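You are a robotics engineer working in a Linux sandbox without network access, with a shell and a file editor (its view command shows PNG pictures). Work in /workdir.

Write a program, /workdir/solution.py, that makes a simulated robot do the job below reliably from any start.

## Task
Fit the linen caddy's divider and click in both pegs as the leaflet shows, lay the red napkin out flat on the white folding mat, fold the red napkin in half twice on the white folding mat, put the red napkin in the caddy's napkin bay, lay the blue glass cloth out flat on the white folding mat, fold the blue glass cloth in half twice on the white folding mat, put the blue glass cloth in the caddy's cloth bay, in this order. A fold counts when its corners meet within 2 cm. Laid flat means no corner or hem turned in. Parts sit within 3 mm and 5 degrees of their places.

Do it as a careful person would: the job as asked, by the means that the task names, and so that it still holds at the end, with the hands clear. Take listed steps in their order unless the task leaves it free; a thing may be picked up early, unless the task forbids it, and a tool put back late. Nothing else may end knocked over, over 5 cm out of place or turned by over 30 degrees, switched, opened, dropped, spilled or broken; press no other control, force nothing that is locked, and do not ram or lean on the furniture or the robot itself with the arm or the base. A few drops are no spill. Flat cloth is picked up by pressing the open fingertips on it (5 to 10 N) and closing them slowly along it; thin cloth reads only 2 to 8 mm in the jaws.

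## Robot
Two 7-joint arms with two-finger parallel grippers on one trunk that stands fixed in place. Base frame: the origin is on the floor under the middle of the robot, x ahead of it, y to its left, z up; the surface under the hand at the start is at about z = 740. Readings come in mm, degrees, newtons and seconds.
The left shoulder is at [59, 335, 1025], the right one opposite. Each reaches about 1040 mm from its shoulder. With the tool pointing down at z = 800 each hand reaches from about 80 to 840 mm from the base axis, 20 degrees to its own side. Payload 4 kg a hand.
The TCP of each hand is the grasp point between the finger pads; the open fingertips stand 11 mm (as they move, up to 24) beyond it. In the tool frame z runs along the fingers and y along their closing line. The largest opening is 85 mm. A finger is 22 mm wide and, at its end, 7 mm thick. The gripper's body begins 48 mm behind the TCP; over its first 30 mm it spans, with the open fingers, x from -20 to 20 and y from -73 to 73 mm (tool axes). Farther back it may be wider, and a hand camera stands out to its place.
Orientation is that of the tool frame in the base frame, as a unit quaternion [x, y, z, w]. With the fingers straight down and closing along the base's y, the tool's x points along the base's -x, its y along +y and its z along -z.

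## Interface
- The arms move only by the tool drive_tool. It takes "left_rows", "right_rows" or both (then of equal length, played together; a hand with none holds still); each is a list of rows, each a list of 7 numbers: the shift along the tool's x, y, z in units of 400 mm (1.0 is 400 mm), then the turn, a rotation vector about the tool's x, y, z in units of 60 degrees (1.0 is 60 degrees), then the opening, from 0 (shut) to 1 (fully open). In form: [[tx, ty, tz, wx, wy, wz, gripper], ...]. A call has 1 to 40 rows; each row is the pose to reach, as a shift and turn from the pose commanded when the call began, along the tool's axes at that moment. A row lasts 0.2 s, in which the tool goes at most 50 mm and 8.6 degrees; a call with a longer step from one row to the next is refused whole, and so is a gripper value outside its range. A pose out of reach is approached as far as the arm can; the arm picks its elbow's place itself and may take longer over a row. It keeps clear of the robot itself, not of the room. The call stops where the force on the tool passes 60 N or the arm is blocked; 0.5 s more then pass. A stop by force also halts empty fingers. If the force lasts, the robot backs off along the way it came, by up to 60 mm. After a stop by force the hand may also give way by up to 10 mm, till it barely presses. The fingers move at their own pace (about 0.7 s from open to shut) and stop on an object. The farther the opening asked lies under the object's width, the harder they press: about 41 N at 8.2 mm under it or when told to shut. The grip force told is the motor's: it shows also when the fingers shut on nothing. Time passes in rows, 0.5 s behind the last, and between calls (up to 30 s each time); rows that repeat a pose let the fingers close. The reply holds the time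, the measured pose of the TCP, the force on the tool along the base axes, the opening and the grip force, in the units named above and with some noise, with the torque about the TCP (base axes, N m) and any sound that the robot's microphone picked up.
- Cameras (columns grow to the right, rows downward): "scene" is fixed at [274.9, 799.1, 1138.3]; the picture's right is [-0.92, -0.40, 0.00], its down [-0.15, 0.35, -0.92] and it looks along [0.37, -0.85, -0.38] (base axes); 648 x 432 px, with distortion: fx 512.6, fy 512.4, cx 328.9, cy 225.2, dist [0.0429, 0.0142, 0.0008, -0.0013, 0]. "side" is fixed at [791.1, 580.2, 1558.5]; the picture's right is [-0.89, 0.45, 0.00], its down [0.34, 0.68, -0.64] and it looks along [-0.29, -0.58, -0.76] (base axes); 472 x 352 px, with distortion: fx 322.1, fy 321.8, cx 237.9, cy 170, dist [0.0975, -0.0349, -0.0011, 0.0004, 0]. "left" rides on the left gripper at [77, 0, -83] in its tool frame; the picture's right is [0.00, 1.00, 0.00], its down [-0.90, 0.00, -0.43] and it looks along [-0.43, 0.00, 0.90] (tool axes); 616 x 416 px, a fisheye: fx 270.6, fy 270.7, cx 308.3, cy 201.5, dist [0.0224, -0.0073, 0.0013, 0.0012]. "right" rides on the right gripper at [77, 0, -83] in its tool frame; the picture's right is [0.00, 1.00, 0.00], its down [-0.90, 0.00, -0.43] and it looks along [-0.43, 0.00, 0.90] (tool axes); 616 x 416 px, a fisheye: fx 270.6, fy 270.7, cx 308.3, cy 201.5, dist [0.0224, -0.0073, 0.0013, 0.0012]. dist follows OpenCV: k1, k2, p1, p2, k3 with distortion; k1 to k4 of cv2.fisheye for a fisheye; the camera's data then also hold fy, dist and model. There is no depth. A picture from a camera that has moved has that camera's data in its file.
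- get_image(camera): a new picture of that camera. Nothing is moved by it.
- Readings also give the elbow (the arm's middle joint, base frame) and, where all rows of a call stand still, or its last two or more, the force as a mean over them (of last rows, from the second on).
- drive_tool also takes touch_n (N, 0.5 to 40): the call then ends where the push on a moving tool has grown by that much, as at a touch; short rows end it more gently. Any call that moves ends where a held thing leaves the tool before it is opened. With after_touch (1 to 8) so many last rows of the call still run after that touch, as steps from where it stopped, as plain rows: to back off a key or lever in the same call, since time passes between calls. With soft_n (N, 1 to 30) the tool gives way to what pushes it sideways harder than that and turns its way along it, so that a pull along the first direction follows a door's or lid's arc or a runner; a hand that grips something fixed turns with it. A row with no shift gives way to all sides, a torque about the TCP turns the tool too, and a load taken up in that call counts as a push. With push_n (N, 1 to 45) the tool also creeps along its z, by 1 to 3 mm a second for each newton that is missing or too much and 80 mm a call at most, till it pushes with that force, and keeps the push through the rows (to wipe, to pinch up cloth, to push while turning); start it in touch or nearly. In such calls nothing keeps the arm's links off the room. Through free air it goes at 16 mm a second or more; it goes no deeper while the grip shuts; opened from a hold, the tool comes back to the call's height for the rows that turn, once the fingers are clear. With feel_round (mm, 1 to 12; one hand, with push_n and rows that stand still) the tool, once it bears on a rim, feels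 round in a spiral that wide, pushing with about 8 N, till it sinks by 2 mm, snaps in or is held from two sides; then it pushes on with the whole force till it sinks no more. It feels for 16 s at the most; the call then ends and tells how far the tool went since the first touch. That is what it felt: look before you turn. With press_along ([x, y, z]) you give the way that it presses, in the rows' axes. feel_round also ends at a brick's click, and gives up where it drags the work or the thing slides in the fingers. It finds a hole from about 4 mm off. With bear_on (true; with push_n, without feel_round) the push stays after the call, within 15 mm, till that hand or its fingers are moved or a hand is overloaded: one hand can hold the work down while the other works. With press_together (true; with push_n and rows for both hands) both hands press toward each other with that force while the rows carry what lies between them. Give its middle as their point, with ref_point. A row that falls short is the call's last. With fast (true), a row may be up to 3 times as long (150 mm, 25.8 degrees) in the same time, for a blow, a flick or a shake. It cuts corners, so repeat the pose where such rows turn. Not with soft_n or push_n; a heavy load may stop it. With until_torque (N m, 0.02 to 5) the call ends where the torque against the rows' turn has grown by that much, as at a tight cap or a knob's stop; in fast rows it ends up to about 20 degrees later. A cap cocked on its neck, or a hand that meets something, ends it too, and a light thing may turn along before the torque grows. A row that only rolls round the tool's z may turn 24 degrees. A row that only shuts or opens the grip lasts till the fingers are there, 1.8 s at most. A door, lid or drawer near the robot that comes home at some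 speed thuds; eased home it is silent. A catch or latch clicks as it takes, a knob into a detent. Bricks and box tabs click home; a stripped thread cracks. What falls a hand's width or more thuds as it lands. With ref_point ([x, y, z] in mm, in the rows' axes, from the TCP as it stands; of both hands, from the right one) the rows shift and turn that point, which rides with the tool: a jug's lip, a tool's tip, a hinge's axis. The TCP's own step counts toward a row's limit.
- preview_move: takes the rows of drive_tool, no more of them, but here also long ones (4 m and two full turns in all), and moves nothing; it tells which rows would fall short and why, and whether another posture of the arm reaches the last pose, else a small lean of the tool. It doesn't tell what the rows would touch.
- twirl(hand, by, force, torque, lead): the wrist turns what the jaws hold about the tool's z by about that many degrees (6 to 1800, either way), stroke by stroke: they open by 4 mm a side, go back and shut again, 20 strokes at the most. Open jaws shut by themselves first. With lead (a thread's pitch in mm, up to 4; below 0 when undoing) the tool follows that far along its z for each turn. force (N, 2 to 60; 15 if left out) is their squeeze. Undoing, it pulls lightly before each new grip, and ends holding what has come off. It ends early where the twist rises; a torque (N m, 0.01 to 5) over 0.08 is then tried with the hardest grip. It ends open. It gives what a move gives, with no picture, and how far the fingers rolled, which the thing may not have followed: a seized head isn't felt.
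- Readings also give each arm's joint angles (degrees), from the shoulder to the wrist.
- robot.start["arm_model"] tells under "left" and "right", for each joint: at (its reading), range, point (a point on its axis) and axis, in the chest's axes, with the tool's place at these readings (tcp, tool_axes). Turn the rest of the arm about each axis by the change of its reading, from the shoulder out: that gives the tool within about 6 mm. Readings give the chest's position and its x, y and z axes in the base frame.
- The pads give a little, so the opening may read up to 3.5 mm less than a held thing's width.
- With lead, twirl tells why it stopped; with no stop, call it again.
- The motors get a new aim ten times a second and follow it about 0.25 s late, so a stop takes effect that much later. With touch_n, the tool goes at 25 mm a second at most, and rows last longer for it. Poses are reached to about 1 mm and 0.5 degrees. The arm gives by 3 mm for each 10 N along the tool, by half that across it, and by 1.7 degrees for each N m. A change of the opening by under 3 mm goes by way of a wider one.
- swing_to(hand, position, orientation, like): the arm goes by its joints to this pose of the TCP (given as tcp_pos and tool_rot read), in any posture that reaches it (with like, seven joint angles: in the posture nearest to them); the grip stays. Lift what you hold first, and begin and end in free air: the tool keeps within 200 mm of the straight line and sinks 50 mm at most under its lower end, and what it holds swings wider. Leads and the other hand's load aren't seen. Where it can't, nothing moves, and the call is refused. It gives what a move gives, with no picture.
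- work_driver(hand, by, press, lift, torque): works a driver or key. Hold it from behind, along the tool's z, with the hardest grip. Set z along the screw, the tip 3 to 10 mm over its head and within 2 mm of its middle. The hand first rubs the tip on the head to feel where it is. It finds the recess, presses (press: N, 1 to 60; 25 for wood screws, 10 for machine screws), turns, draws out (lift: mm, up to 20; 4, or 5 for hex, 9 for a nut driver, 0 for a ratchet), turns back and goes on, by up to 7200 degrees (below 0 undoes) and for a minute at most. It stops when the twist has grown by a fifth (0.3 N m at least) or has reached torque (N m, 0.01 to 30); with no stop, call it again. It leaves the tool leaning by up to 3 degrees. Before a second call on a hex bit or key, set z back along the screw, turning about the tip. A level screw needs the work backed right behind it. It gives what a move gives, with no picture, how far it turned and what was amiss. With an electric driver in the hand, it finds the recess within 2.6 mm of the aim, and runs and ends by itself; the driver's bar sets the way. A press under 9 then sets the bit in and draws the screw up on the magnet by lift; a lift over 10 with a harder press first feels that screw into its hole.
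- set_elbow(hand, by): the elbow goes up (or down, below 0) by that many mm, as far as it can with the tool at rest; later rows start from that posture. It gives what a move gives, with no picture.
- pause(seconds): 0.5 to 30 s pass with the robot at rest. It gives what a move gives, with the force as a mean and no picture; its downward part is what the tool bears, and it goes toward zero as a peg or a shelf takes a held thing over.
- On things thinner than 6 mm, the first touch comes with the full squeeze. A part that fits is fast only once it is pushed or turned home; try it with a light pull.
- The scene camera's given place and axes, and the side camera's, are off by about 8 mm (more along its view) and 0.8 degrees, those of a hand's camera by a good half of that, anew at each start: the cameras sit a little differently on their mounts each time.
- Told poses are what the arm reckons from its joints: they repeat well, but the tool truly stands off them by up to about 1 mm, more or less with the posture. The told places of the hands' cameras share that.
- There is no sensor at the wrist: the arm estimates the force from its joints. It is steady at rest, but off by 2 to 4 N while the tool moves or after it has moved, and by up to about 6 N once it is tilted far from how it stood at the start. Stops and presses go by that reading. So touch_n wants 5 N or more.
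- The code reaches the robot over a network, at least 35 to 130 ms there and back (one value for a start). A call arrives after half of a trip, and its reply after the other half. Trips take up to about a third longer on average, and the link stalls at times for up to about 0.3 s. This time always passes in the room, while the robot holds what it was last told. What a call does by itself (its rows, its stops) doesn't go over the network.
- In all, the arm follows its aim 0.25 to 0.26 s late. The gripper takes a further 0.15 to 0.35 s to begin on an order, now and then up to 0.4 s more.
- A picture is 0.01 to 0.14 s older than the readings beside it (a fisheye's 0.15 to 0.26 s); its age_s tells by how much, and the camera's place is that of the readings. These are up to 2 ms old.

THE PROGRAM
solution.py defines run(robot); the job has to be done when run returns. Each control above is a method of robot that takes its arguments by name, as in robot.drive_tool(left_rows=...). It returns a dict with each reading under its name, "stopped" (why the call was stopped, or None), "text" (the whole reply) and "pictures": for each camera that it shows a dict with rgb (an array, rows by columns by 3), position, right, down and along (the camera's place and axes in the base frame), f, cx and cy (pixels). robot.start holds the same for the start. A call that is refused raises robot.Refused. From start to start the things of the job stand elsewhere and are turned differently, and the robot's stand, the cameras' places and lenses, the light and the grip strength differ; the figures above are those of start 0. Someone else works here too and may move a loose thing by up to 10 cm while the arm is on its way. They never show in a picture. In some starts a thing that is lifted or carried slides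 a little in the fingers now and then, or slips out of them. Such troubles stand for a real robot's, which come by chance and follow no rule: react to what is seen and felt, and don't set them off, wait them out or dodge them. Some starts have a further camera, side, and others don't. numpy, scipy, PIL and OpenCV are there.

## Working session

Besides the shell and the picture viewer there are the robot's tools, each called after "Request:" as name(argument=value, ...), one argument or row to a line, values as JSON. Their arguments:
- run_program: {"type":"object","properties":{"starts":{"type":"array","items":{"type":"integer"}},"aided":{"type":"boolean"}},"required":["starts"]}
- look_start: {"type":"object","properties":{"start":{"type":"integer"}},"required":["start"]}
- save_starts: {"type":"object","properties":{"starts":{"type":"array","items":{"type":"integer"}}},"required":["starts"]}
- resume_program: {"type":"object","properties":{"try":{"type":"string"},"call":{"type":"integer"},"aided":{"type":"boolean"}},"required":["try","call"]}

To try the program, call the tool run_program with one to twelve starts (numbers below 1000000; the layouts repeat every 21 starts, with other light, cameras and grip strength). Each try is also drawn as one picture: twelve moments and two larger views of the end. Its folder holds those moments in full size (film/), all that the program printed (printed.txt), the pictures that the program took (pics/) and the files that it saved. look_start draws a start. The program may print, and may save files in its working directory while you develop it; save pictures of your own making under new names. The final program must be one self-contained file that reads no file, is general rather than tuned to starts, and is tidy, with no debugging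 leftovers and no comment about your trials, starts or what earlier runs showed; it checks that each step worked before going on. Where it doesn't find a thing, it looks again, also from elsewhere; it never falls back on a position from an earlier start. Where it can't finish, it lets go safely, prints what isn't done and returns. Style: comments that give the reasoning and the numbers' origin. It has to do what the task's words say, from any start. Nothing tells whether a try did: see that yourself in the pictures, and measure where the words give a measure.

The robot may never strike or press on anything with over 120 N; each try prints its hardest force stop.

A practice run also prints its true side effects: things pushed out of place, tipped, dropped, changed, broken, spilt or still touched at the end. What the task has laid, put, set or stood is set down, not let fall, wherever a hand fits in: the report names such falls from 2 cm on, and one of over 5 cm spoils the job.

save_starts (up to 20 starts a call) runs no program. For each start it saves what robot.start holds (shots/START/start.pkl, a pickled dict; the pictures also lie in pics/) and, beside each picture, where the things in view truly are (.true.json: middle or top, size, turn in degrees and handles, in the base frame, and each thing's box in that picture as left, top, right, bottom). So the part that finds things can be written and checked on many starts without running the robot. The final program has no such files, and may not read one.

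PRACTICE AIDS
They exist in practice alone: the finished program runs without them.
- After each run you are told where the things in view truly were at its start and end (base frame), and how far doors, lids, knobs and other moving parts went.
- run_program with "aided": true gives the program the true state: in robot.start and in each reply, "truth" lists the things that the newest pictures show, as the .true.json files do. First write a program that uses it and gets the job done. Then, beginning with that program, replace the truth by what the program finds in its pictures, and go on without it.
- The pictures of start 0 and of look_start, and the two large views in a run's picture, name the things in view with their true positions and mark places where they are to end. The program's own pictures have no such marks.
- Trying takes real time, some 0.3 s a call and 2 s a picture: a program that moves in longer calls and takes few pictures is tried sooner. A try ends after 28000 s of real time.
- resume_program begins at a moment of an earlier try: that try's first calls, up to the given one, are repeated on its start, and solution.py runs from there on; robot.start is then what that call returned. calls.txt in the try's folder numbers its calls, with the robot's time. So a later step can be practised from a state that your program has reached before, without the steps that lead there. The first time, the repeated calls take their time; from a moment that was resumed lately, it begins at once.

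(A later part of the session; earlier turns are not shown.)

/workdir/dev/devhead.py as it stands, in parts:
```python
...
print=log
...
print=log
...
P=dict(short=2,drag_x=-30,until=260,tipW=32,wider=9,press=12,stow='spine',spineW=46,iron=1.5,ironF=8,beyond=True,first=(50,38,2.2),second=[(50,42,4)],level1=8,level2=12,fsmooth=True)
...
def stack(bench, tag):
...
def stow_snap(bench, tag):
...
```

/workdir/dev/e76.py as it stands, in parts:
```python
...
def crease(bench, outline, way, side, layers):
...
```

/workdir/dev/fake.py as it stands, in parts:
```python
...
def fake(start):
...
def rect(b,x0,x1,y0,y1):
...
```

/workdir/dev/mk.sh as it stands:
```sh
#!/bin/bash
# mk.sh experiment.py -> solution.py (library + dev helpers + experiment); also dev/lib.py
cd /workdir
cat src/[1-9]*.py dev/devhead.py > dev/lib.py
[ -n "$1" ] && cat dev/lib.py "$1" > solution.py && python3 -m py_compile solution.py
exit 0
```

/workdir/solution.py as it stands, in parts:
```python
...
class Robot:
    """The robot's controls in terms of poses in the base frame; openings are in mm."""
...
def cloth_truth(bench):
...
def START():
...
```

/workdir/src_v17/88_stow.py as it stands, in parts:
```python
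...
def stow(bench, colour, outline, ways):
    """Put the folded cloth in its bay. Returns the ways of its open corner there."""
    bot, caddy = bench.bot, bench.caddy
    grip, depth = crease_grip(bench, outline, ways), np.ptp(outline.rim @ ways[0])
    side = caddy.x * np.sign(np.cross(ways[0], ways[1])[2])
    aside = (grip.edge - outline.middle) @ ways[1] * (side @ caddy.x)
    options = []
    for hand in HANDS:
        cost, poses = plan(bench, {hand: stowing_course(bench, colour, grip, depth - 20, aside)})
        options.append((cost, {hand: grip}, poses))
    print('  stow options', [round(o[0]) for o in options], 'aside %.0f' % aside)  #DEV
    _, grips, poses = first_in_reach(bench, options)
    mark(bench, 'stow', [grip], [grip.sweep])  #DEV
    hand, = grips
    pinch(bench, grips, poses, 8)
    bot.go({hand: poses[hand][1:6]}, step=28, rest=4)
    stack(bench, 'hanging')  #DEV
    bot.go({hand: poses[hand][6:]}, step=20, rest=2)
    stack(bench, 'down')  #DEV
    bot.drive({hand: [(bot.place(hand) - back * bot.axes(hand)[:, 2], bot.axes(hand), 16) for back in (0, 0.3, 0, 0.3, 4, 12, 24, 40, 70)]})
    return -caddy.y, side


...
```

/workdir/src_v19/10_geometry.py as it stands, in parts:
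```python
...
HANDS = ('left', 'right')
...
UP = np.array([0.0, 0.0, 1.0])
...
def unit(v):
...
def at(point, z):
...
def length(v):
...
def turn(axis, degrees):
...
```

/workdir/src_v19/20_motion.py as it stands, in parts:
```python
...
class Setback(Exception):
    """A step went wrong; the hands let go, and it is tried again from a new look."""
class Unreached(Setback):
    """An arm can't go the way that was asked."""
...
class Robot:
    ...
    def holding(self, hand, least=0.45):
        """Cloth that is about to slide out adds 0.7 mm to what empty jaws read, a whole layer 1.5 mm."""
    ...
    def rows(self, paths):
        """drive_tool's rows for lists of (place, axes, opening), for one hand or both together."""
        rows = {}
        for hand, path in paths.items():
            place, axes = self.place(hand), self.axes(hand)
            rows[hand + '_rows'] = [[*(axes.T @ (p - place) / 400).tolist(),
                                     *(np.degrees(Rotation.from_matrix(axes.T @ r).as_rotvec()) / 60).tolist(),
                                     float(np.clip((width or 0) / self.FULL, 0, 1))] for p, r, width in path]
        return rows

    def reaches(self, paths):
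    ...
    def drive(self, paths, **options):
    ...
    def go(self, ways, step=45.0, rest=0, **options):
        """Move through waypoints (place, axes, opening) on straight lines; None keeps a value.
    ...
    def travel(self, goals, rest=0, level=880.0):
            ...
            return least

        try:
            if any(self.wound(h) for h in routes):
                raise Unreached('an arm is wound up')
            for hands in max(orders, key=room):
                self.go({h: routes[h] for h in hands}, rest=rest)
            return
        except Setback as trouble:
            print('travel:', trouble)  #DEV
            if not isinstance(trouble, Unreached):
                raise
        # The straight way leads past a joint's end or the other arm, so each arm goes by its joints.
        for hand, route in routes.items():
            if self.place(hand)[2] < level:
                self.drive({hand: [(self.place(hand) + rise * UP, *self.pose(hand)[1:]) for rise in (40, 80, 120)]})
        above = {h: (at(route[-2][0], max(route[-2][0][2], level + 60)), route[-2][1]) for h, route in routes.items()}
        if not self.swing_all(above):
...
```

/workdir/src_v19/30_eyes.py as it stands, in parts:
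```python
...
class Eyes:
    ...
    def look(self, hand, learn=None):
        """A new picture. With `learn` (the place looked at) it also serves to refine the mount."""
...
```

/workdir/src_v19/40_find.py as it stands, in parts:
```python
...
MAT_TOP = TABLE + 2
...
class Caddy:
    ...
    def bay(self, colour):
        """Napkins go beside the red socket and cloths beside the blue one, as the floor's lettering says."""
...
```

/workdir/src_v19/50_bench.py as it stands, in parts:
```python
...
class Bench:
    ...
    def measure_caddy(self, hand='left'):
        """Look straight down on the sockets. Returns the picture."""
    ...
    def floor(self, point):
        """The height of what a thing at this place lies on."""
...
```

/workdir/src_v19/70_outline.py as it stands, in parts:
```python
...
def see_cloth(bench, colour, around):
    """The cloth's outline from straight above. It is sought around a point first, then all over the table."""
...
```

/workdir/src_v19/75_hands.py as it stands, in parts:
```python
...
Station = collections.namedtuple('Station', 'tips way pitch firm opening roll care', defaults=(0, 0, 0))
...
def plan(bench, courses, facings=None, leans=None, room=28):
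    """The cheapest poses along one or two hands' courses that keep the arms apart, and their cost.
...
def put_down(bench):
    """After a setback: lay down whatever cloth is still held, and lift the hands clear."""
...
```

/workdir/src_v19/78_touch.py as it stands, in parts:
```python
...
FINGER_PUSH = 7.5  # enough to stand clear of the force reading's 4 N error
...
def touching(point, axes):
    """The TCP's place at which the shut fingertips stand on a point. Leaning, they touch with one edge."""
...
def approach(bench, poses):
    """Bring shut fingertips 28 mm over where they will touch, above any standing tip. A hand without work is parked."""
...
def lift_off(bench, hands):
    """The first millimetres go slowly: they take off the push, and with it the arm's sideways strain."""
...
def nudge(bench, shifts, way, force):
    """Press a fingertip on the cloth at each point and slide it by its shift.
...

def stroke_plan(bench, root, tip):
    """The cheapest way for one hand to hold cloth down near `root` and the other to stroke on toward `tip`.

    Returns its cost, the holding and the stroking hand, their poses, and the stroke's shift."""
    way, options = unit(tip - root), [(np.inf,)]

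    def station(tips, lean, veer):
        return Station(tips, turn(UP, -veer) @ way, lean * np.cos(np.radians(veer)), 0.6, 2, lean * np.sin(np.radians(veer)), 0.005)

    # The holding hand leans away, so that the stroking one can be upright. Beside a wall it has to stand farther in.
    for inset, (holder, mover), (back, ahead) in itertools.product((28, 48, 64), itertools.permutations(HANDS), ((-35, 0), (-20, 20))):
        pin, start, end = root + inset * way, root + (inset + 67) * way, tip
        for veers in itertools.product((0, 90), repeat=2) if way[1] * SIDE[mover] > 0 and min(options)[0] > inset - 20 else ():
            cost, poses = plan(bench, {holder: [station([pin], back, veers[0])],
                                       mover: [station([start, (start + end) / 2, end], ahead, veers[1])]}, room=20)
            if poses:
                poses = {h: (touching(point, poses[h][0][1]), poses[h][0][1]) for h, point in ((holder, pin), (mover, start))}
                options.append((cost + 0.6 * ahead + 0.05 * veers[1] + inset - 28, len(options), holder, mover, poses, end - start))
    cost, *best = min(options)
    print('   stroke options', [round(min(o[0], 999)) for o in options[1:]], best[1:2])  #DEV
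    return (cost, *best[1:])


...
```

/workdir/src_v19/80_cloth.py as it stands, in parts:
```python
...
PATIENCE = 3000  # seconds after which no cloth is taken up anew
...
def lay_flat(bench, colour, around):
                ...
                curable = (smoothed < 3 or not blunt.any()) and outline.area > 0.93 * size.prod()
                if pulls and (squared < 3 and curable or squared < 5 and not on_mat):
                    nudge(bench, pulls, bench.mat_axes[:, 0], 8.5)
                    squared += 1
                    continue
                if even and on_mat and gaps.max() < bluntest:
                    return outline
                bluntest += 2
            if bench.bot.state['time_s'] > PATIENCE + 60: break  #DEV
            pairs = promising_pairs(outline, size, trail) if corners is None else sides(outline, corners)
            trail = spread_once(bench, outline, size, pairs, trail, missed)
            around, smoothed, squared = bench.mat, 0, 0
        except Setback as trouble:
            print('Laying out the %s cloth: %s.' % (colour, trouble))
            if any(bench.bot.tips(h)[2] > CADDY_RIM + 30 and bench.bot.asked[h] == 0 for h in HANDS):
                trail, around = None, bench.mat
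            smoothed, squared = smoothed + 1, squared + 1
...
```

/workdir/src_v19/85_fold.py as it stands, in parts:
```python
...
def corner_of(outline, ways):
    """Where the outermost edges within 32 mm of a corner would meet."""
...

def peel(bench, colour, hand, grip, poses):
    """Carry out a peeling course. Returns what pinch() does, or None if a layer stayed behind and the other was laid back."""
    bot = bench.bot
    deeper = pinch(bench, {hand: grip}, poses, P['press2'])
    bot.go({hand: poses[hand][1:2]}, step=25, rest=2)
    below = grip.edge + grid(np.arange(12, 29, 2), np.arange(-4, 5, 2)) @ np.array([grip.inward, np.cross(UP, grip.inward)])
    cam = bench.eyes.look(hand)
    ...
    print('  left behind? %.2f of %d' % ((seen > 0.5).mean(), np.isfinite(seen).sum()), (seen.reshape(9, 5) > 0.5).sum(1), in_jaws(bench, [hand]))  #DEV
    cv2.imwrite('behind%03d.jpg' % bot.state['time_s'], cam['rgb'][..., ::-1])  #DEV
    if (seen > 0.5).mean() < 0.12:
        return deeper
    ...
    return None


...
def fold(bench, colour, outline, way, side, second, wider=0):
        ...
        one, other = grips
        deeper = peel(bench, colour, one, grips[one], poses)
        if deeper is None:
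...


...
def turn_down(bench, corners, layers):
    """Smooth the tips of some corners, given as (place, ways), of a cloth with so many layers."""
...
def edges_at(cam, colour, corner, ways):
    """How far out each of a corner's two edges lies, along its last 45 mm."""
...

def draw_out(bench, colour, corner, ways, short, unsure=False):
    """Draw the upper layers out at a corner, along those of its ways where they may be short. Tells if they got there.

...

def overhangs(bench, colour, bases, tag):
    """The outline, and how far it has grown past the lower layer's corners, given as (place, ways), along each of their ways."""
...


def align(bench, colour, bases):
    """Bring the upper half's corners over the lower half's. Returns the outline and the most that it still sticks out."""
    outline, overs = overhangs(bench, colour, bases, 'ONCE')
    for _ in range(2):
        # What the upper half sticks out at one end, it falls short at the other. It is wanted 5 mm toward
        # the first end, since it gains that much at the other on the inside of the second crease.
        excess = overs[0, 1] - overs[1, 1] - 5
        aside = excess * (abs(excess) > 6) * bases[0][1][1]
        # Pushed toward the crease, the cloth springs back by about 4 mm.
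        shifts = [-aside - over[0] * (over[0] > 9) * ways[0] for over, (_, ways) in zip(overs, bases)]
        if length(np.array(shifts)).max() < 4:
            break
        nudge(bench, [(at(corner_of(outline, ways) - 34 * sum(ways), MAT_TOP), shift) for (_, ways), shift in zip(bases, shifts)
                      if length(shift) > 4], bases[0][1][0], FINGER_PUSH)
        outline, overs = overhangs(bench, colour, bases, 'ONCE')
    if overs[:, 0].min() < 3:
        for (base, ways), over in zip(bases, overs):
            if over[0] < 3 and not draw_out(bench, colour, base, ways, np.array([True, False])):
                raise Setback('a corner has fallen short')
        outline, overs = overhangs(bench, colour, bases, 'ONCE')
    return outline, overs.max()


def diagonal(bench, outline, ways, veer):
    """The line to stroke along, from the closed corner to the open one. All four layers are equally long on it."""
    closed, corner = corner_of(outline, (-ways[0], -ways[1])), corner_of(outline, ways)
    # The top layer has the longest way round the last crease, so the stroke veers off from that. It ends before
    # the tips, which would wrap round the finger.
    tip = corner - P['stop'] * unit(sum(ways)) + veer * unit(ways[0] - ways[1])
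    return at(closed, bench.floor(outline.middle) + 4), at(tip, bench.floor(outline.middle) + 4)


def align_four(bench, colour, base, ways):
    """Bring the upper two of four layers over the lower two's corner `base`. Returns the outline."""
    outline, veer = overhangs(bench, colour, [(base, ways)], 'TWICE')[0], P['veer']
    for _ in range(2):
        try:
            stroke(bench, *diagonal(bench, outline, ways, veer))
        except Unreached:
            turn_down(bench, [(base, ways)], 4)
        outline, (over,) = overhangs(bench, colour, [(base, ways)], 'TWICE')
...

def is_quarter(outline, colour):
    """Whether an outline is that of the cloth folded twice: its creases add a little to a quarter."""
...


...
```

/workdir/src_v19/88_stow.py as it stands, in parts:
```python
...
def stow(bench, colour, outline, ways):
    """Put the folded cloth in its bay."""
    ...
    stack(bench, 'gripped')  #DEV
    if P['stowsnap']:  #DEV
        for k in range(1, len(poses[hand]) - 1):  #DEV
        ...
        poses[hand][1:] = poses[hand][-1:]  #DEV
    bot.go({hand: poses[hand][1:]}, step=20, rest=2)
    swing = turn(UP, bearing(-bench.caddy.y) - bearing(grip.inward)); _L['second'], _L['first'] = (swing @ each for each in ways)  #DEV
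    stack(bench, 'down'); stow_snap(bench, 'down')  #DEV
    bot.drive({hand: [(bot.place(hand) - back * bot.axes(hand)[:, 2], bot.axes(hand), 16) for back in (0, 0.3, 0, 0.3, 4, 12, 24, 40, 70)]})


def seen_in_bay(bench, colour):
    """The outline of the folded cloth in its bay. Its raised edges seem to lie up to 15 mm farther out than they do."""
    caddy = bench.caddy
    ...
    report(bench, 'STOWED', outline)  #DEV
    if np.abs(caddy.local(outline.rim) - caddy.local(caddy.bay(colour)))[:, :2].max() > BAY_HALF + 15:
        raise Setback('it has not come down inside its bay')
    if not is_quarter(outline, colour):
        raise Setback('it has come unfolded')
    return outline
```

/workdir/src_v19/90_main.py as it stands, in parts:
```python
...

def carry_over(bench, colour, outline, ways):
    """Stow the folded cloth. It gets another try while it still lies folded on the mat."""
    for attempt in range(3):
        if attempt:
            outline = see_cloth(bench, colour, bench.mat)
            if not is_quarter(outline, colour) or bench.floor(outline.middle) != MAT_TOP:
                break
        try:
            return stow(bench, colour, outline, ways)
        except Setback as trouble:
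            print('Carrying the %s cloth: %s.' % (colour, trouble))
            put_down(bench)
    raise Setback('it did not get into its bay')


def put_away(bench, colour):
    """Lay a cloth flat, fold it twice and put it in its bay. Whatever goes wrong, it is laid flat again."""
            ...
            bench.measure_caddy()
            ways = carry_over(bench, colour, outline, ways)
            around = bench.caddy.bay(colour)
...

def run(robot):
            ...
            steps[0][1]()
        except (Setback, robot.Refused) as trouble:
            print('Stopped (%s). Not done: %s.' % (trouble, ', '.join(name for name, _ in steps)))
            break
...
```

```bash
cd /workdir; python3 - <<'E'
import re
def sub(f,a,b):
    s=open(f).read(); assert s.count(a)==1,(f,a[:50],s.count(a)); open(f,'w').write(s.replace(a,b))
def cut(f,a,b,new=''):
    s=open(f).read(); i=s.index(a); j=s.index(b,i) if b else len(s); open(f,'w').write(s[:i]+new+s[j:])

cut('src/20_motion.py',"            place, axes = self.place(hand), self.axes(hand)\n            rows[hand + '_rows']","        return rows\n",
'''            place, axes, turns = self.place(hand), self.axes(hand), [np.zeros(3)]
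            for _, rot, _ in path:
                # Past half a turn the vector has to go on growing, and not jump to the opposite side.
                turned = np.degrees(Rotation.from_matrix(axes.T @ rot).as_rotvec())
                turns.append(min((turned, turned - 360 * unit(turned)), key=lambda each: length(each - turns[-1])))
            rows[hand + '_rows'] = [[*(axes.T @ (point - place) / 400).tolist(), *(turned / 60).tolist(),
                                     float(np.clip((width or 0) / self.FULL, 0, 1))] for (point, _, width), turned in zip(path, turns[1:])]
''')
cut('src/78_touch.py',"\n\ndef stroke_plan",None)

f='src/85_fold.py'
cut(f,"def draw_out(","def overhangs(",
'''def draw_out(bench, colour, corner, ways, least, most, back=0):
    """Draw the upper layers out at a corner, by `least` to `most` mm along each of its ways, and then `back`.

    The layers look alike, but the outline starts to follow the finger when the upper ones reach it.
    Tells for each way whether it did."""
    bot, outward, options = bench.bot, unit(sum(ways)), []
    point = corner - 48 * ways[0] - 40 * ways[1]
    point = at(point, bench.floor(point) + 3)
    for hand, veer in itertools.product(HANDS, (0, -45, 45, -90, 90)):
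        # The camera stands over the corner.
        station = Station([point, point + 30 * outward], turn(UP, veer - 90) @ outward, 0, 0.6, 2, 0, 0.02)
        cost, poses = plan(bench, {hand: [station]}, {hand: (1,)})
        options.append((cost + 0.003 * veer ** 2, hand, poses[hand][0][1]))
    cost, hand, axes = min(options, key=lambda option: option[0])
    if cost > 150:
        raise Unreached('no fingertip gets there')

    def slide(path):
        bot.drive({hand: [(each, axes, 0) for each in path]}, push_n=FINGER_PUSH)
        return edges_at(bench.eyes.look(hand), colour, corner, ways)

    place, reached = touching(point, axes), np.zeros(2, bool)
    approach(bench, {hand: (place, axes)})
    first = edges = slide([place + rise * UP for rise in (16, 7, 7, 7, 7)])
    for gone in np.arange(0, max(most), 3.5):
        going = (gone < least) | (gone < most) & ~reached
        if going.any():
            before, edges = edges, slide([bot.place(hand) + step * going @ np.array(ways) for step in (2, 3.5, 3.5)])
            # The lower layers creep along too, but by a quarter of the finger's way at the most.
            lately, wholly = (ndimage.median_filter(edges - then, (1, 15)).max(1) for then in (before, first))
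            reached |= (lately >= 2.4) | (wholly >= 4.4)
            stack(bench, 'draw %s %s grown %s %s' % (hand[0], ((bot.place(hand) - place) @ np.transpose(ways)).round(), wholly, lately))  #DEV
    if back:
        bot.drive({hand: [(bot.place(hand) - share * back * ways[0], axes, 0) for share in (0.3, 0.7, 1, 1)]}, push_n=FINGER_PUSH)
    lift_off(bench, [hand])
    stack(bench, 'drawn')  #DEV
    return reached


''')
cut(f,"def align(bench","def is_quarter(",
'''def align(bench, colour, bases):
    """Bring the upper half's corners over the lower half's. Returns the outline and the most that it still sticks out.

    They are wanted 3 mm short, since the second fold rolls the upper half outward."""
    (outline, overs), placed = overhangs(bench, colour, bases, 'ONCE'), np.zeros(2, bool)
    for attempt in range(4):
        # What the upper half sticks out at one end, it falls short at the other. It is wanted 5 mm toward
        # the first end, since it gains that much at the other on the inside of the second crease.
        excess = overs[0, 1] - overs[1, 1] - 5
        aside = excess * (abs(excess) > 6 + 2 * attempt) * bases[0][1][1]
        proud = overs[:, 0] > 8
        # Pushed toward the crease, the cloth springs back by about 4 mm.
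        shifts = [-aside - (over[0] + 4) * out * ways[0] for over, out, (_, ways) in zip(overs, proud, bases)]
        if length(np.array(shifts)).max() > 4 and (attempt != 2 or placed.all()):
            nudge(bench, [(at(corner_of(outline, ways) - 34 * sum(ways), MAT_TOP), shift) for (_, ways), shift in zip(bases, shifts)
                          if length(shift) > 4], bases[0][1][0], FINGER_PUSH)
            placed |= proud
        elif placed.all():
            break
        else:
            # A corner that doesn't stick out may be short by any amount. It shows once it is 8 mm out.
            for base, ways in itertools.compress(bases, ~placed):
                if not draw_out(bench, colour, base, ways, (0, 0), (45, 0), back=11)[0]:
                    raise Setback('a corner has fallen short')
            placed[:] = True
        outline, overs = overhangs(bench, colour, bases, 'ONCE')
    return outline, overs.max()


def align_four(bench, colour, base, ways):
    """Bring the upper two of four layers over the lower two's corner `base`. Returns the outline."""
    turn_down(bench, [(base, ways)], 4)
    stack(bench, 'smoothed')  #DEV
    outline, (over,) = overhangs(bench, colour, [(base, ways)], 'TWICE')
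    # A curled tip lies some millimetres inside the outline, so that may stick out a little.
    short = over < (9, 7)
    for _ in range(2):
        proud = over > (13, 11)
        if proud.any():
            nudge(bench, [(at(base - 30 * sum(ways), MAT_TOP + 3), -((over - 5) * proud) @ np.array(ways))], ways[0], FINGER_PUSH)
            outline, (over,) = overhangs(bench, colour, [(base, ways)], 'TWICE')
    if short.any():
        # The top layer has the longest way round the creases and falls shortest, and a finger draws it farthest.
        draw_out(bench, colour, base, ways, short * (10, 6), short * (28, 20))
        outline, (over,) = overhangs(bench, colour, [(base, ways)], 'TWICE')
    if over.max() > 22 or not is_quarter(outline, colour):
        raise Setback("the corners of the second fold don't meet")
    return outline


''')
sub(f,"def peel(bench, colour, hand, grip, poses):","def peel(bench, colour, hand, grip, poses, least):")
sub(f,'''or None if a layer stayed behind and the other was laid back."""''','''or None if a layer stayed behind and the other was laid back.

    So it is too if the jaws read less than `least`: the lower layer would slide out on the way."""''')
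sub(f,"    bot.go({hand: poses[hand][1:2]}, step=25, rest=2)\n","    firm = bot.holding(hand, least)\n    bot.go({hand: poses[hand][1:2]}, step=25, rest=2)\n")
sub(f,"    if (seen > 0.5).mean() < 0.12:","    if firm and (seen > 0.5).mean() < 0.12:")
sub(f,"deeper = peel(bench, colour, one, grips[one], poses)","# Two layers that are well caught read 1.9 mm or more. The widest pinch is the last, and has to do.\n        deeper = peel(bench, colour, one, grips[one], poses, 1.75 if wider < 18 else 0)")
sub(f,"    cv2.imwrite('behind%03d.jpg' % bot.state['time_s'], cam['rgb'][..., ::-1])  #DEV\n","")

f='src/88_stow.py'
sub(f,"BAY_HALF + 15:","BAY_HALF + 22:")
sub(f,'''    """The outline of the folded cloth in its bay. Its raised edges seem to lie up to 15 mm farther out than they do."""''','''    """Check that the cloth lies folded in its bay. Edges that lean on a wall seem up to 20 mm farther out than they are."""''')
sub(f,"        raise Setback('it has come unfolded')\n    return outline\n","        raise Setback('it has come unfolded')\n")
cut(f,"    if P['stowsnap']:","    bot.go({hand: poses[hand][1:]}, step=20")
sub(f,"    stack(bench, 'down'); stow_snap(bench, 'down')  #DEV","    stack(bench, 'down')  #DEV")

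f='src/90_main.py'
cut(f,"def carry_over","def put_away",
'''def carry_over(bench, colour, outline, ways):
    """Stow the folded cloth. It gets another try while it still lies folded and unturned on the mat."""
    for _ in range(3):
        try:
            return stow(bench, colour, outline, ways)
        except Setback as trouble:
            print('Carrying the %s cloth: %s.' % (colour, trouble))
            put_down(bench)
        before, outline = outline, see_cloth(bench, colour, bench.mat)
        if not is_quarter(outline, colour) or length(outline.middle - before.middle) > 45:
            break


''')
cut(f,"            ways = carry_over(","        except Setback as trouble:\n            print('The %s cloth needs",
'''            carry_over(bench, colour, outline, ways)
            stack(bench, 'free')  #DEV
            bench.measure_caddy()
            around = bench.caddy.bay(colour)
            return seen_in_bay(bench, colour)
''')
sub(f,"        except (Setback, robot.Refused) as trouble:\n            print('Stopped","        except Exception as trouble:  # whatever the cause, the hands must still let go\n            print(traceback.format_exc())  #DEV\n            print('Stopped")
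sub('src/80_cloth.py',"            if bench.bot.state['time_s'] > PATIENCE + 60: break  #DEV\n","")
E
cat src/79_parts.py
```

```text
# ---------------------------------------------------------------- loose parts

HANDOVER = np.array([540.0, 0, 900])
PEG_OPENING = 38.0  # 8 mm to spare on each side of a cap


def set_down(bench):
    """After a setback: put a part that is still held down on the mat, and lift the hands clear.

    Returns where the part is likely to be."""
    bot = bench.bot
    around = min((bot.tips(h) for h in HANDS), key=lambda tips: tips[2])
    for hand in sorted(HANDS, key=lambda h: (bot.holding(h), -bot.opening(h))):
        if bot.holding(hand) and not all(bot.holding(h) for h in HANDS):
            bench.alone(hand)
            place, axes = bot.arm[hand].easy(bench.on_mat(0, 0, MAT_TOP + 60), yaw_and_lean(bot.axes(hand))[0], TIP)
            bot.travel({hand: (place, axes, None)})
            bot.move(hand, place - 60 * UP, step=6, touch_n=8)
            around = bot.tips(hand)
        if bot.place(hand)[2] < 880 or bot.holding(hand):
            place, axes, opening = bot.place(hand), bot.axes(hand), min(bot.opening(hand) + 14, bot.FULL)
            bot.drive({hand: [(place - back * axes[:, 2], axes, opening) for back in (0, 0, 0, 30, 60)]})
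    return around


def rake(bench, point):
    """Slide a part that the fingers can't get round away from the walls beside it."""
    paths = point + np.array([heading(a) for a in range(0, 360, 20)])[:, None] * np.arange(6, 55, 8)[:, None]
    room = clearance(paths + TIP * UP, tool(0), 0, bench.obstacles())
    path = paths[np.argmax(np.minimum(room, 25).sum(1))]
    nudge(bench, [(path[0], path[-1] - path[0])], unit(path[-1] - path[0]), 6)


def press_home(bench, hand, top, force):
    """Press on a part's top with the shut fingertips. Returns by how much it then stands higher than told."""
    bot = bench.bot
    axes = bot.arm[hand].easy(top, yaw_and_lean(bot.axes(hand))[0], TIP)[1]
    place = touching(top, axes)
    bot.go({hand: [(bot.place(hand) + 35 * UP, None, None), (place + 28 * UP, axes, 0), (place + 16 * UP, axes, 0)]}, rest=2)
    bot.move(hand, place - 8 * UP, step=4, touch_n=force)
    excess = (bot.place(hand) - place)[2]
    print('pressed %.1f' % excess)  #DEV
    bot.move(hand, place + 40 * UP)
    return excess


# ---------------------------------------------------------------- divider

def arch_grip(middle, plate, lean):
    """The hand's pose on the divider's arch. The fingers reach 20 mm down, to 5 mm over its middle."""
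    axes = plate @ tool(0, lean)
    return middle + 5 * plate[:, 2] - TIP * axes[:, 2], axes


def in_slot(caddy, rise=0, shift=0, tilt=0):
    """The divider's middle and axes over its seat. A tilt turns it about the bottom corner that comes lowest."""
    plate, corner = np.array([caddy.y, -caddy.x, UP]).T, np.array([np.copysign(94, tilt), 0, -25])
    tilted = plate @ turn([0, 1, 0], tilt)
    return caddy.middle + (25 + rise) * UP + shift * caddy.y + (plate - tilted) @ corner, tilted


def slot_slack(bench, hand, lean, tilt=0):
    return min(bench.bot.arm[hand].slack(*arch_grip(*in_slot(bench.caddy, *pose), lean)) for pose in ((0,), (55,), (40, 0, tilt)))


def from_two_sides(bench, point, height, back):
    """Two pictures of a point, by the hand that gets at it more easily."""
    def yaws(hand):
        return [bearing(bench.bot.arm[hand].outward(point)) + side * np.array([35, 20, 50, 80]) for side in (1, -1)]

    def merit(hand):
        slack = min(bench.bot.arm[hand].slack(*bench.bot.viewing(hand, point, height, each, back)[:2]) for each in yaws(hand))
        return min(slack, 15) + 5 * (SIDE[hand] * point[1] > 0)

    hand = max(HANDS, key=merit)
    bench.alone(hand)
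    return [bench.eyes.view(hand, point, height, yaws=each, back=back) for each in yaws(hand)]


def locate_divider(bench):
    """The divider's pose on its holder, from close by; None if it doesn't stand there."""
    rough = find_divider(bench.overview, bench.on_mat(230, 0), 160, ON_HOLDER)
    target, way = (bench.on_mat(230, 0), bearing(bench.mat_axes[:, 0])) if rough is None else (rough[:3], rough[3] - 90)
    bench.alone('right')
    pose = find_divider([bench.eyes.view('right', target, 190, yaws=[way], back=120, learn=True)], target, 150, ON_HOLDER)
    if pose is not None:
        along, behind = heading(pose[3]), heading(pose[3] - 90)
        bench.holder = [(pose[:3] - 17 * behind - 75 * along, pose[:3] - 17 * behind + 75 * along, 35, HOLDER_TOP),
                        (pose[:3] - 78 * along, pose[:3] + 78 * along, 12, HOLDER_TOP + 14)]
    return pose


def seek_divider(bench, around):
    """The pose of a divider that has been dropped near a point, or has slid on from there."""
    for target in [at(around, MAT_TOP), bench.caddy.middle, bench.mat, bench.on_mat(280, 120), bench.on_mat(250, -150)]:
        pose = find_divider(from_two_sides(bench, target, 280, 60), target, 200, ANY_LIE + ON_HOLDER)
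        if pose is not None and any(length((pose[:3] - (one + other) / 2)[:2]) < 35 for one, other, *_ in bench.holder[1:]):
            standing = locate_divider(bench)
            if standing is not None:
                return standing
        if pose is not None:
            pose, score = fitted(DIVIDER_SHAPE, from_two_sides(bench, pose[:3], 190, 70), 'grey', [pose], (3, 3, 3, 2, 2, 6))
            print('divider close', pose.round(1), round(score, 2))  #DEV
            if score > 0.5:
                return pose
    raise Setback('the divider is not to be seen')


def take_standing(bench, pose):
    """Grip the upright divider by its arch. Returns the hand and its lean along the plate."""
    bot = bench.bot
    plate = pose_axes(pose) @ turn(UP, 180 * (heading(pose[3]) @ bench.caddy.y < 0))

    def hand_at(lean, pitch):
        return arch_grip(pose[:3], plate @ turn([1, 0, 0], -pitch), lean)

    def merit(hand, lean, pitch):
        place, axes = hand_at(lean, pitch)
        slack = min(slot_slack(bench, hand, lean), *(bot.arm[hand].slack(place + rise * UP, axes) for rise in (0, 55)))
        return min(slack, 5) - 0.02 * abs(lean - 15) - 0.6 * pitch - (hand == 'left')

    # Leaning along the plate is free. Pitching rocks the holder, so it is only for a far-off divider.
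    hand, lean, pitch = max(itertools.product(HANDS, range(-20, 46, 5), range(0, 13, 2)), key=lambda option: merit(*option))
    print('divider', hand, 'lean', lean, 'pitch', pitch, 'merit %.0f' % merit(hand, lean, pitch))  #DEV
    place, axes = hand_at(lean, pitch)
    if clearance(place, axes, 22, bench.caddy.obstacles()[:4]) < 0:
        rake(bench, pose[:3] + 25 * UP)
        raise Setback('the fingers could not get round the divider')
    bench.alone(hand)
    bot.travel({hand: (place + 45 * UP, axes, 22)}, rest=2)
    # Seen edge on, a divider that has been moved meanwhile leaves bare table.
    found, score = fitted(DIVIDER_SHAPE, [bench.eyes.look(hand)], 'grey', [pose], (3, 0, 0, 1, 0, 0))
    print('hover', found.round(1), round(score, 2))  #DEV
    if score < 0.2:
        raise Setback('the divider is not where it was')
    bot.go({hand: [(place, axes, 22)] * 2 + [(place, axes, 0)]}, step=25, rest=3)
    if not 2 < bot.opening(hand) < 7:
        raise Setback('the fingers missed the divider')
    bot.move(hand, place + 45 * UP, step=12)
    return hand, lean


def take_lying(bench, pose):
    """Pick the divider up across its width and hand it over, arch up. Returns like take_standing()."""
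    bot, options = bench.bot, []
    for giver, facing, lean in itertools.product(HANDS, (0, 180), range(-20, 21, 10)):
        # Held out with its length ahead and rolled by 45 degrees, it offers each hand an easy way in.
        plate, held = pose_axes(pose), turn([1, 0, 0], 45 * SIDE[giver])
        plate = plate @ turn(UP, 180 * (plate[2, 1] * SIDE[giver] < 0))
        axes = turn([1, 0, 0], -90 * SIDE[giver]) @ tool(facing, lean)
        # It is gripped 52 mm off its middle, which leaves the arch free. There it is 48 mm wide.
        place = np.array([52, 0, -1.0]) - (finger_reach(48) - 1.5) * axes[:, 2] + 11 * abs(axes[1, 0]) * np.array([0, SIDE[giver], 0])
        first, last = (pose[:3] + plate @ place, plate @ axes), (HANDOVER + held @ place, held @ axes)
        slack = min(bot.arm[giver].slack(*each) for each in (first, (first[0] + 60 * UP, first[1]), last))
        room = clearance(*first, 62, bench.obstacles())
        options.append((min(slack, 10) + 5 * min(room - 1, 0) - 0.2 * abs(lean), min(slack, room), giver, first, last, held))
    _, room, giver, (place, axes), last, held = max(options, key=lambda option: option[0])
    print('lying: giver', giver, 'room %.0f' % room, 'tilt %.0f' % angle(axes[:, 2], -UP))  #DEV
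    if room < 0 or abs(axes[2, 1]) > 0.35:
        rake(bench, pose[:3] + 40 * pose_axes(pose)[:, 0])
        raise Setback('the fingers could not get round the divider')
    taker = HANDS[giver == 'left']
    bench.alone(giver)
    bot.travel({giver: (place + 50 * UP, axes, 62)})
    bot.move(giver, place + 5 * UP, step=20, rest=1)
    # Only the fingers' last 3 mm get hold of a plate that lies flat, so they feel for the table.
    if pose[2] < bench.floor(pose[:3]) + 6:
        bot.move(giver, place - 8 * UP, step=3, touch_n=6)
        place = bot.place(giver) + 2.5 * UP
    bot.go({giver: [(place, axes, 62), (place, axes, 0)]}, rest=3)
    print('across', bot.opening(giver), (bot.place(giver) - pose[:3]).round(1))  #DEV
    if not 40 < bot.opening(giver) < 53:
        raise Setback('the fingers missed the divider')
    bot.move(giver, place + 50 * UP, step=15)
    bot.travel({giver: (*last, None)}, level=HANDOVER[2])
    lean = max(range(0, 46, 5), key=lambda lean: min(slot_slack(bench, taker, lean), 5) - 0.02 * abs(lean - 15))
    place, axes = arch_grip(HANDOVER, held, lean)
    print('   taker lean', lean)  #DEV
    bot.travel({taker: (place + 70 * held[:, 2], axes, 24)}, level=HANDOVER[2])
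    bot.go({taker: [(place, axes, 24), (place, axes, 0)]}, step=15, rest=3)
    print('handover', bot.opening(taker), bot.force(taker))  #DEV
    if not 2 < bot.opening(taker) < 7:
        raise Setback('the second hand missed the divider')
    bot.drive({giver: [(last[0] - back * last[1][:, 2], last[1], 66) for back in (0, 0, 0, 0, 20, 50, 90)]})
    bench.alone(taker)
    return taker, lean


def insert_divider(bench, hand, lean):
    """Lower the held divider into the slot and press it home."""
    bot = bench.bot

    def hand_at(*pose):
        return *arch_grip(*in_slot(bench.caddy, *pose), lean), None

    # The rim is 36 mm over the floor; 30 mm more clear it even if the plate has turned in the fingers.
    bot.travel({hand: hand_at(66)}, rest=2, level=890)
    dev_drop(bench, hand, 'divider')  #DEV
    if not bot.holding(hand):
        raise Setback('it slid from the fingers')
    seen = find_caddy([bench.eyes.look(hand, learn=bench.caddy.middle)], bench.caddy.middle, 300)
    print('slot shift', seen and bench.caddy.local(seen.middle))  #DEV
    if seen is None or length(seen.middle - bench.caddy.middle) > 8:
        bench.measure_caddy(hand)
        bot.travel({hand: hand_at(66)}, level=890)
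    else:
        bench.caddy = Caddy(*((seen.socket(colour) + bench.caddy.socket(colour)) / 2 for colour in ('red', 'blue')))
    # The plate has only 2 mm of play at each end, less than the cameras are sure of. So one end dips
    # in first and goes up to its wall, which the light caddy yields to; then the other end must fit.
    end = 1 if slot_slack(bench, hand, lean, 7) > -3 else -1
    bot.go({hand: [hand_at(44, -3.5 * end, 7 * end)]}, step=20, rest=1)
    bot.go({hand: [hand_at(27, -3.5 * end, 7 * end), hand_at(27, 6.5 * end, 7 * end), hand_at(27, 5 * end, 0),
                   hand_at(-4, 4.5 * end, 0)]}, step=5, touch_n=10)
    seat = hand_at(0, 4.5 * end)[0]
    print('divider end', end, 'down to', (bot.place(hand) - seat).round(1), bot.state[hand + '_wrist_torque'])  #DEV
    # A plate that has slid down in the fingers leaves the hand a little high, one on the rim 18 mm or more.
    if bot.place(hand)[2] > seat[2] + 10:
        bot.push(hand, 10, feel_round=4)
        print('divider felt to', (bot.place(hand) - seat).round(1), bot.state['stopped'])  #DEV
        if bot.place(hand)[2] > seat[2] + 10:
            raise Setback("the divider won't go into its slot")
    bot.move(hand, opening=25, rest=1)
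    bench.caddy = bench.caddy.shifted(at(bot.place(hand) - hand_at(0)[0], 0))
    return press_home(bench, hand, at(bench.caddy.middle, CADDY_FLOOR + 50), 14)


def divider_seated(bench):
    """Whether it shows in the slot from above; beside the slot's ribs it would be 6 mm off."""
    cam = bench.measure_caddy()
    seat = np.r_[in_slot(bench.caddy)[0], bearing(bench.caddy.y), 0, 0]
    pose, score = fitted(DIVIDER_SHAPE, [cam], 'grey', [seat], (3, 0, 0, 2, 0, 0))
    print('seated?', (pose - seat).round(1), round(score, 2))  #DEV
    return score > 0.35 and length((pose - seat)[:3]) + 1.6 * abs(pose[3] - seat[3]) < 4.5


def fit_divider(bench):
    bench.measure_caddy()
    around = None
    for _ in range(7):
        try:
            pose = locate_divider(bench) if around is None else None
            if pose is None:
                pose = seek_divider(bench, bench.on_mat(230, 0) if around is None else around)
            probe(bench, 'divider', 'found')  #DEV
            hand, lean = (take_standing if pose_axes(pose)[2, 2] > 0.88 else take_lying)(bench, pose)
            around = bench.caddy.middle
            if insert_divider(bench, hand, lean) < 3 and divider_seated(bench):
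                probe(bench, 'divider', 'done')  #DEV
                return
        except Setback as trouble:
            print('Fitting the divider: %s.' % trouble)
            lost = set_down(bench)
            around = None if around is None else lost
            bench.measure_caddy()
    raise Setback("the divider isn't in its slot")


# ---------------------------------------------------------------- pegs

def peg_grip(bench, pose, goal, point):
    """The best grip that takes a peg from one pose to another, `point` mm up its axis.

    Returns the least room that it leaves, the hand, and the hand's first and last pose."""
    start, end = pose_axes(pose), pose_axes(goal)
    # The fingers close across the peg's axis, so a turn about the closing line stands it up.
    yaws = np.arange(0, 360, 15) if pose[4] != PEG_LYING else pose[3] + np.arange(0, 360, 180 if point else 90)
    yaws, leans, shifts = grid(yaws, np.arange(-45, 56, 5), (0, -5, 5)).T
    axes = tool(yaws, leans)
    # The peg sits 10 mm up the pads, unless that would put a finger's corner into the table.
    tips = pose[:3] + point * start[:, 2] + 10.5 * axes[..., 2] + shifts[:, None] * axes[..., 0]
    tips[:, 2] = np.maximum(tips[:, 2], bench.floor(pose[:3]) + 2 + 11 * np.abs(axes[:, 2, 0]))
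    places = tips - TIP * axes[..., 2]
    turns = (turn(end[:, 2], np.arange(0, 360, 15)) @ end @ start.T)[:, None]
    ends, lasts = goal[:3] + (turns @ (places - pose[:3])[..., None])[..., 0], turns @ axes
    room = np.minimum(clearance(places, axes, PEG_OPENING, bench.obstacles()) - 1,
                      np.where((np.abs(lasts[..., 2, 1]) < 0.15) & (lasts[..., 2, 2] < -0.57), 5, -100))
    options = []
    for hand, arm in bench.bot.arm.items():
        merit, least = 3 * room - 0.5 * np.abs(shifts), room
        for place, rot in ((places, axes), (ends, lasts)):
            slack = np.minimum(arm.slack(place, rot), arm.slack(place + 55 * UP, rot))
            lean = np.degrees(np.arcsin(rot[..., 2, 0]))
            merit = merit + (np.minimum(slack, 20) - 0.03 * np.abs(arm.wrist(place, rot)[3]) - 0.05 * np.abs(lean - 15)
                             - 0.3 * np.maximum(np.abs(lean - 5) - 35, 0))
            least = np.minimum(least, slack)
        merit = merit + 10 * np.minimum(least, 0)
        spin, k = np.unravel_index(merit.argmax(), merit.shape)
        options.append((merit[spin, k], least[spin, k], hand, (places[k], axes[k]), (ends[spin, k], lasts[spin, k])))
    return max(options, key=lambda option: option[0])[1:]


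def locate_peg(bench, colour, around, ruled_out):
    """The peg's pose from close by. It is sought around a point first, or in the first pictures of the table."""
    ruled_out = ruled_out + [bench.caddy.socket(colour)]
    places = [around] + [bench.on_mat(x, y) for x, y in ((30, 300), (0, 0), (250, 120), (220, -150), (40, 520), (-50, -250))]
    for target in places:
        if target is None:
            pose = find_peg(bench.overview, colour, bench.on_mat(100, 50), 450, bench.floor, ruled_out)
        else:
            pose = find_peg(from_two_sides(bench, at(target, MAT_TOP), 290, 20), colour, target, 260, bench.floor, ruled_out)
        if pose is not None:
            pose = find_peg(from_two_sides(bench, pose[:3], 190, 70), colour, pose, 130, bench.floor, ruled_out)
        if pose is not None:
            return pose
    return None


def take_peg(bench, colour, pose, hand, place, axes):
    bot = bench.bot
    bench.alone(hand)
    bot.travel({hand: (place + 45 * UP, axes, PEG_OPENING)}, rest=2)
    found, score = fitted(peg_silhouette, [bench.eyes.look(hand)], colour, [pose], (3, 3, 0, 0, 0, 0))
    print('  hover', (found - pose).round(1), round(score, 2))  #DEV
    if score < 0.25 or length((found - pose)[:2]) > 7:
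        raise Setback('the %s peg is not where it was' % colour)
    bot.go({hand: [(place, axes, PEG_OPENING)] * 2 + [(place, axes, 0)]}, step=25, rest=3)
    if not 13 < bot.opening(hand) < 31:
        raise Setback('the fingers missed the %s peg' % colour)
    bot.move(hand, at(place, CADDY_RIM + 75), step=30)


def insert_peg(bench, colour, hand, offset, axes):
    """Feel the held peg into its socket. `offset` leads from the socket to the hand's last place.

    Returns whether it was heard to snap in."""
    bot = bench.bot
    for radius in (5, 8, 11):
        # 45 mm over its seat the stem clears the divider and the other peg, and the socket shows below it.
        socket = bench.caddy.socket(colour)
        bot.travel({hand: (socket + offset + 45 * UP, axes, None)}, rest=2, level=860)
        dev_drop(bench, hand, colour)  #DEV
        shifts = [place - socket for _, place in spots(bench.eyes.look(hand), colour, socket, 40, CADDY_RIM, 4.5, True)]
        shift = min(shifts, key=length, default=None)
        print('  socket shift', shift)  #DEV
        if shift is None or length(shift) > 6:
            bench.measure_caddy(hand)
            socket = bench.caddy.socket(colour)
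            bot.travel({hand: (socket + offset + 45 * UP, axes, None)}, level=860)
        else:
            socket = socket + shift / 2
        bot.move(hand, socket + offset + 16 * UP, step=20, rest=1)
        probe(bench, colour, 'above')  #DEV
        snaps = bot.snaps
        reply = bot.push(hand, 20, feel_round=radius)
        print('peg', (bot.place(hand) - socket - offset).round(1), reply.get('heard'), reply['stopped'])  #DEV
        if not bot.holding(hand):
            raise Setback('it slid from the fingers')
        if bot.snaps > snaps or (bot.place(hand) - socket - offset)[2] < 1.5:
            bot.move(hand, opening=PEG_OPENING, rest=1)
            return bot.snaps > snaps
    raise Setback("the %s peg won't go into its socket" % colour)


def peg_seated(bench, colour, hand, snapped):
    """Press on the cap to feel its height. A peg that is wedged askew stands 2 mm high and is rocked home."""
    bot, top = bench.bot, at(bench.caddy.socket(colour), CADDY_RIM + 20)
    snaps, excess = bot.snaps, press_home(bench, hand, top, 18)
    if -3 < excess < 9 and (excess > 1.4 or not snapped and bot.snaps == snaps):
        place, axes = touching(top, bot.axes(hand)), bot.axes(hand)
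        bot.move(hand, place + (excess + 3) * UP, step=20)
        circle = [place + excess * UP + min(a / 40, 4, (760 - a) / 40) * heading(a) for a in np.r_[0, 0, 0, 0:761:25]]
        bot.drive({hand: [(point, axes, 0) for point in circle]}, push_n=22, press_along=(axes.T @ -UP).tolist())
        print('rocked', bot.snaps - snaps)  #DEV
        excess = press_home(bench, hand, top, 18)
    return -3 < excess < (2 if snapped or bot.snaps > snaps else 1.2)


def fit_peg_home(bench, colour):
    bot, around, ruled_out, missed = bench.bot, None, [], []
    for _ in range(9):
        try:
            pose = locate_peg(bench, colour, around, ruled_out)
            if pose is None:
                # Nowhere to be seen, it has dropped into its socket or is stuck in it.
                bench.alone('left')
                bot.travel({'left': (*bot.arm['left'].easy(bench.caddy.socket(colour) + 60 * UP, 0, TIP), 0)})
                if peg_seated(bench, colour, 'left', False):
                    return bench.pegged.append(colour)
                pose = np.r_[bench.caddy.socket(colour) + 8 * UP, 0, 0, 0]
            print('PEG', colour, pose.round(1)); probe(bench, colour, 'found')  #DEV
            around, socket = pose[:3], bench.caddy.socket(colour)
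            room, hand, first, last = peg_grip(bench, pose, np.r_[socket + 6 * UP, 0, 0, 0], 11.5)
            print('  direct', hand, 'room %.0f' % room, 'lean %.0f to %.0f' % (lean_of(first[1]), lean_of(last[1])))  #DEV
            if room >= 0:
                take_peg(bench, colour, pose, hand, *first)
                snapped = insert_peg(bench, colour, hand, last[0] - socket, last[1])
                around = socket
                if peg_seated(bench, colour, hand, snapped):
                    probe(bench, colour, 'done')  #DEV
                    return bench.pegged.append(colour)
                continue
            # No single grip will do, so it goes to the mat first, with its cap toward the left shoulder if it lies.
            goal = np.r_[bench.on_mat(-20, 60, MAT_TOP + 14), bearing(-bot.arm['left'].outward(bench.mat)), 0, 0]
            goal[[2, 4]] += (-4.3, PEG_LYING) if pose[4] else 0
            room, hand, first, last = peg_grip(bench, pose, goal, 0)
            print('  relay', hand, 'room %.0f' % room, 'lean %.0f to %.0f' % (lean_of(first[1]), lean_of(last[1])))  #DEV
            if room < 0:
                rake(bench, pose[:3] + (10 if pose[4] == PEG_LYING else 14) * UP)
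                continue
            take_peg(bench, colour, pose, hand, *first)
            bot.travel({hand: (last[0] + 18 * UP, last[1], None)})
            bot.move(hand, last[0], step=5, touch_n=6)
            bot.go({hand: [(None, None, PEG_OPENING)] * 3 + [(last[0] + 50 * UP, None, None)]})
            around = goal[:3]
        except Setback as trouble:
            print('Fitting the %s peg: %s.' % (colour, trouble))
            # What escapes the fingers twice at one place is not the peg.
            if around is not None and 'slid' not in str(trouble):
                ruled_out += [point for point in missed if length(point - around) < 3]
                missed.append(around)
            around = set_down(bench)
            bench.measure_caddy()
    raise Setback("the %s peg isn't in its socket" % colour)
```

```bash
cd /workdir; cat > dev/e83.py <<'E'
_odds = corner_odds
def aided_odds(bench):
    def corner_odds(outline, trail):
        vertices, odds = _odds(outline, trail); t = cloth_truth(bench)
        if not t: return vertices, odds
        T = np.array(t['own_corners'])
        return vertices, [0.95 if length((T - v.point)[:, :2]).min() < 18 else min(o, 0.5) for v, o in zip(vertices, odds)]
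    globals()['corner_odds'] = corner_odds
class Enough(BaseException): pass
_put, _run, _note = put_away, run, Robot.note
def note(self, reply):
    _note(self, reply)
    if self.state['time_s'] > 830: raise Enough()
    return reply
Robot.note = note
def put_away(bench, colour):
    if colour != ('red', 'blue')[START() // 21 % 2]: return
    aided_odds(bench); bench.colour = colour
    if colour == 'blue': P['drag_x'] = 90
    _put(bench, colour); print('ALLDONE')
def run(robot):
    try: _run(robot)
    except Enough: print('ENOUGH')
E
cat dev/setup_part.py dev/e83.py > dev/_e.py; dev/mk.sh dev/_e.py; cat dev/f16.py | head -40; python3 -c "
print([21*(193+i)+l for i,l in enumerate([0,1,3,4,5,8,10,11,13,14,16,17])])"; python3 -m pyflakes solution.py 2>&1 | head
```

```text
from fake import *
import time
for s in map(int,sys.argv[1:]):
    b,api=fake(s); print('start',s,b.mat[:2].round()); x,y=np.eye(3)[:2]
    lib.mark=lambda *a:0; lib.first_in_reach=lambda *a: (_ for _ in ()).throw(Setback('x'))
    for col in ('red','blue'):
        for o,ways in ((rect(b,-149,7,-160,-4),(-y,-x)),(rect(b,-149,7,-10,146),(y,-x))):
            try: lib.stow(b,col,o,ways)
            except Setback as e: pass
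[4053, 4075, 4098, 4120, 4142, 4166, 4189, 4211, 4234, 4256, 4279, 4301]
python3.13: No module named pyflakes
```

```bash
cd /workdir/dev; cat > f19.py <<'E'
from fake import *
b,api=fake(3); x,y=np.eye(3)[:2]
lib.stack=lambda *a:0; lib.report=lambda *a:0; lib.print=print
import itertools
cnt=itertools.count()
lib.edges_at=lambda *a: np.full((2,80),1.0*next(cnt))
b.eyes.look=lambda *a,**k:None
o=rect(b,-149,7,-160,140)
seq=iter([rect(b,-161,7,-160,150),rect(b,-149,7,-160,140),rect(b,-149,7,-160,140),rect(b,-149,7,-160,140),rect(b,-149,7,-160,140)])
lib.see_cloth=lambda *a:next(seq)
bases=[(corner_of(o,w),w) for w in ((-x,y),(-x,-y))]
print(lib.align(b,'red',bases)[1], b.bot.state['time_s'])
seq=iter([o]*5); print(lib.align(b,'red',bases)[1], b.bot.state['time_s'])
q=rect(b,-149,7,-160,-4); seq=iter([rect(b,-149,7,-177,-4),q,q,q]); ways=(-y,-x)
print(lib.align_four(b,'red',corner_of(q,ways),ways).area, b.bot.state['time_s'])
E
python3 f19.py 2>&1 | tail -30; python3 f16.py 3 | tail
```

```text
   overs [[12.0, 10.0], [12.0, 0.0]]
   share [0, 0]
   nudge end [('l', 'z7.0', [0.0, 0.0, 0.0]), ('r', 'z7.0', [0.0, 0.0, 0.0])]
   overs [[0.0, 0.0], [0.0, 0.0]]
0.0 8.500000000000002
   overs [[0.0, 0.0], [0.0, 0.0]]
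   overs [[0.0, 0.0], [0.0, 0.0]]
0.0 38.70000000000001
  smoothed -12 [('l', 'lean0', 'z4.0', 70.0, [0.0, 0.0, 0.0])] 
   overs [[17.0, 0.0]]
   share [0]
   nudge end [('l', 'z7.0', [0.0, 0.0, 0.0])]
   overs [[0.0, 0.0]]
   overs [[0.0, 0.0]]
24336.0 69.79999999999998
start 3 [448. -35.]
  stow options [6, 136, 15, 17]
  stow options [5, 43, 86, 17]
  stow options [2, 101, 74, 78]
  stow options [15, 75, 160, 82]
```

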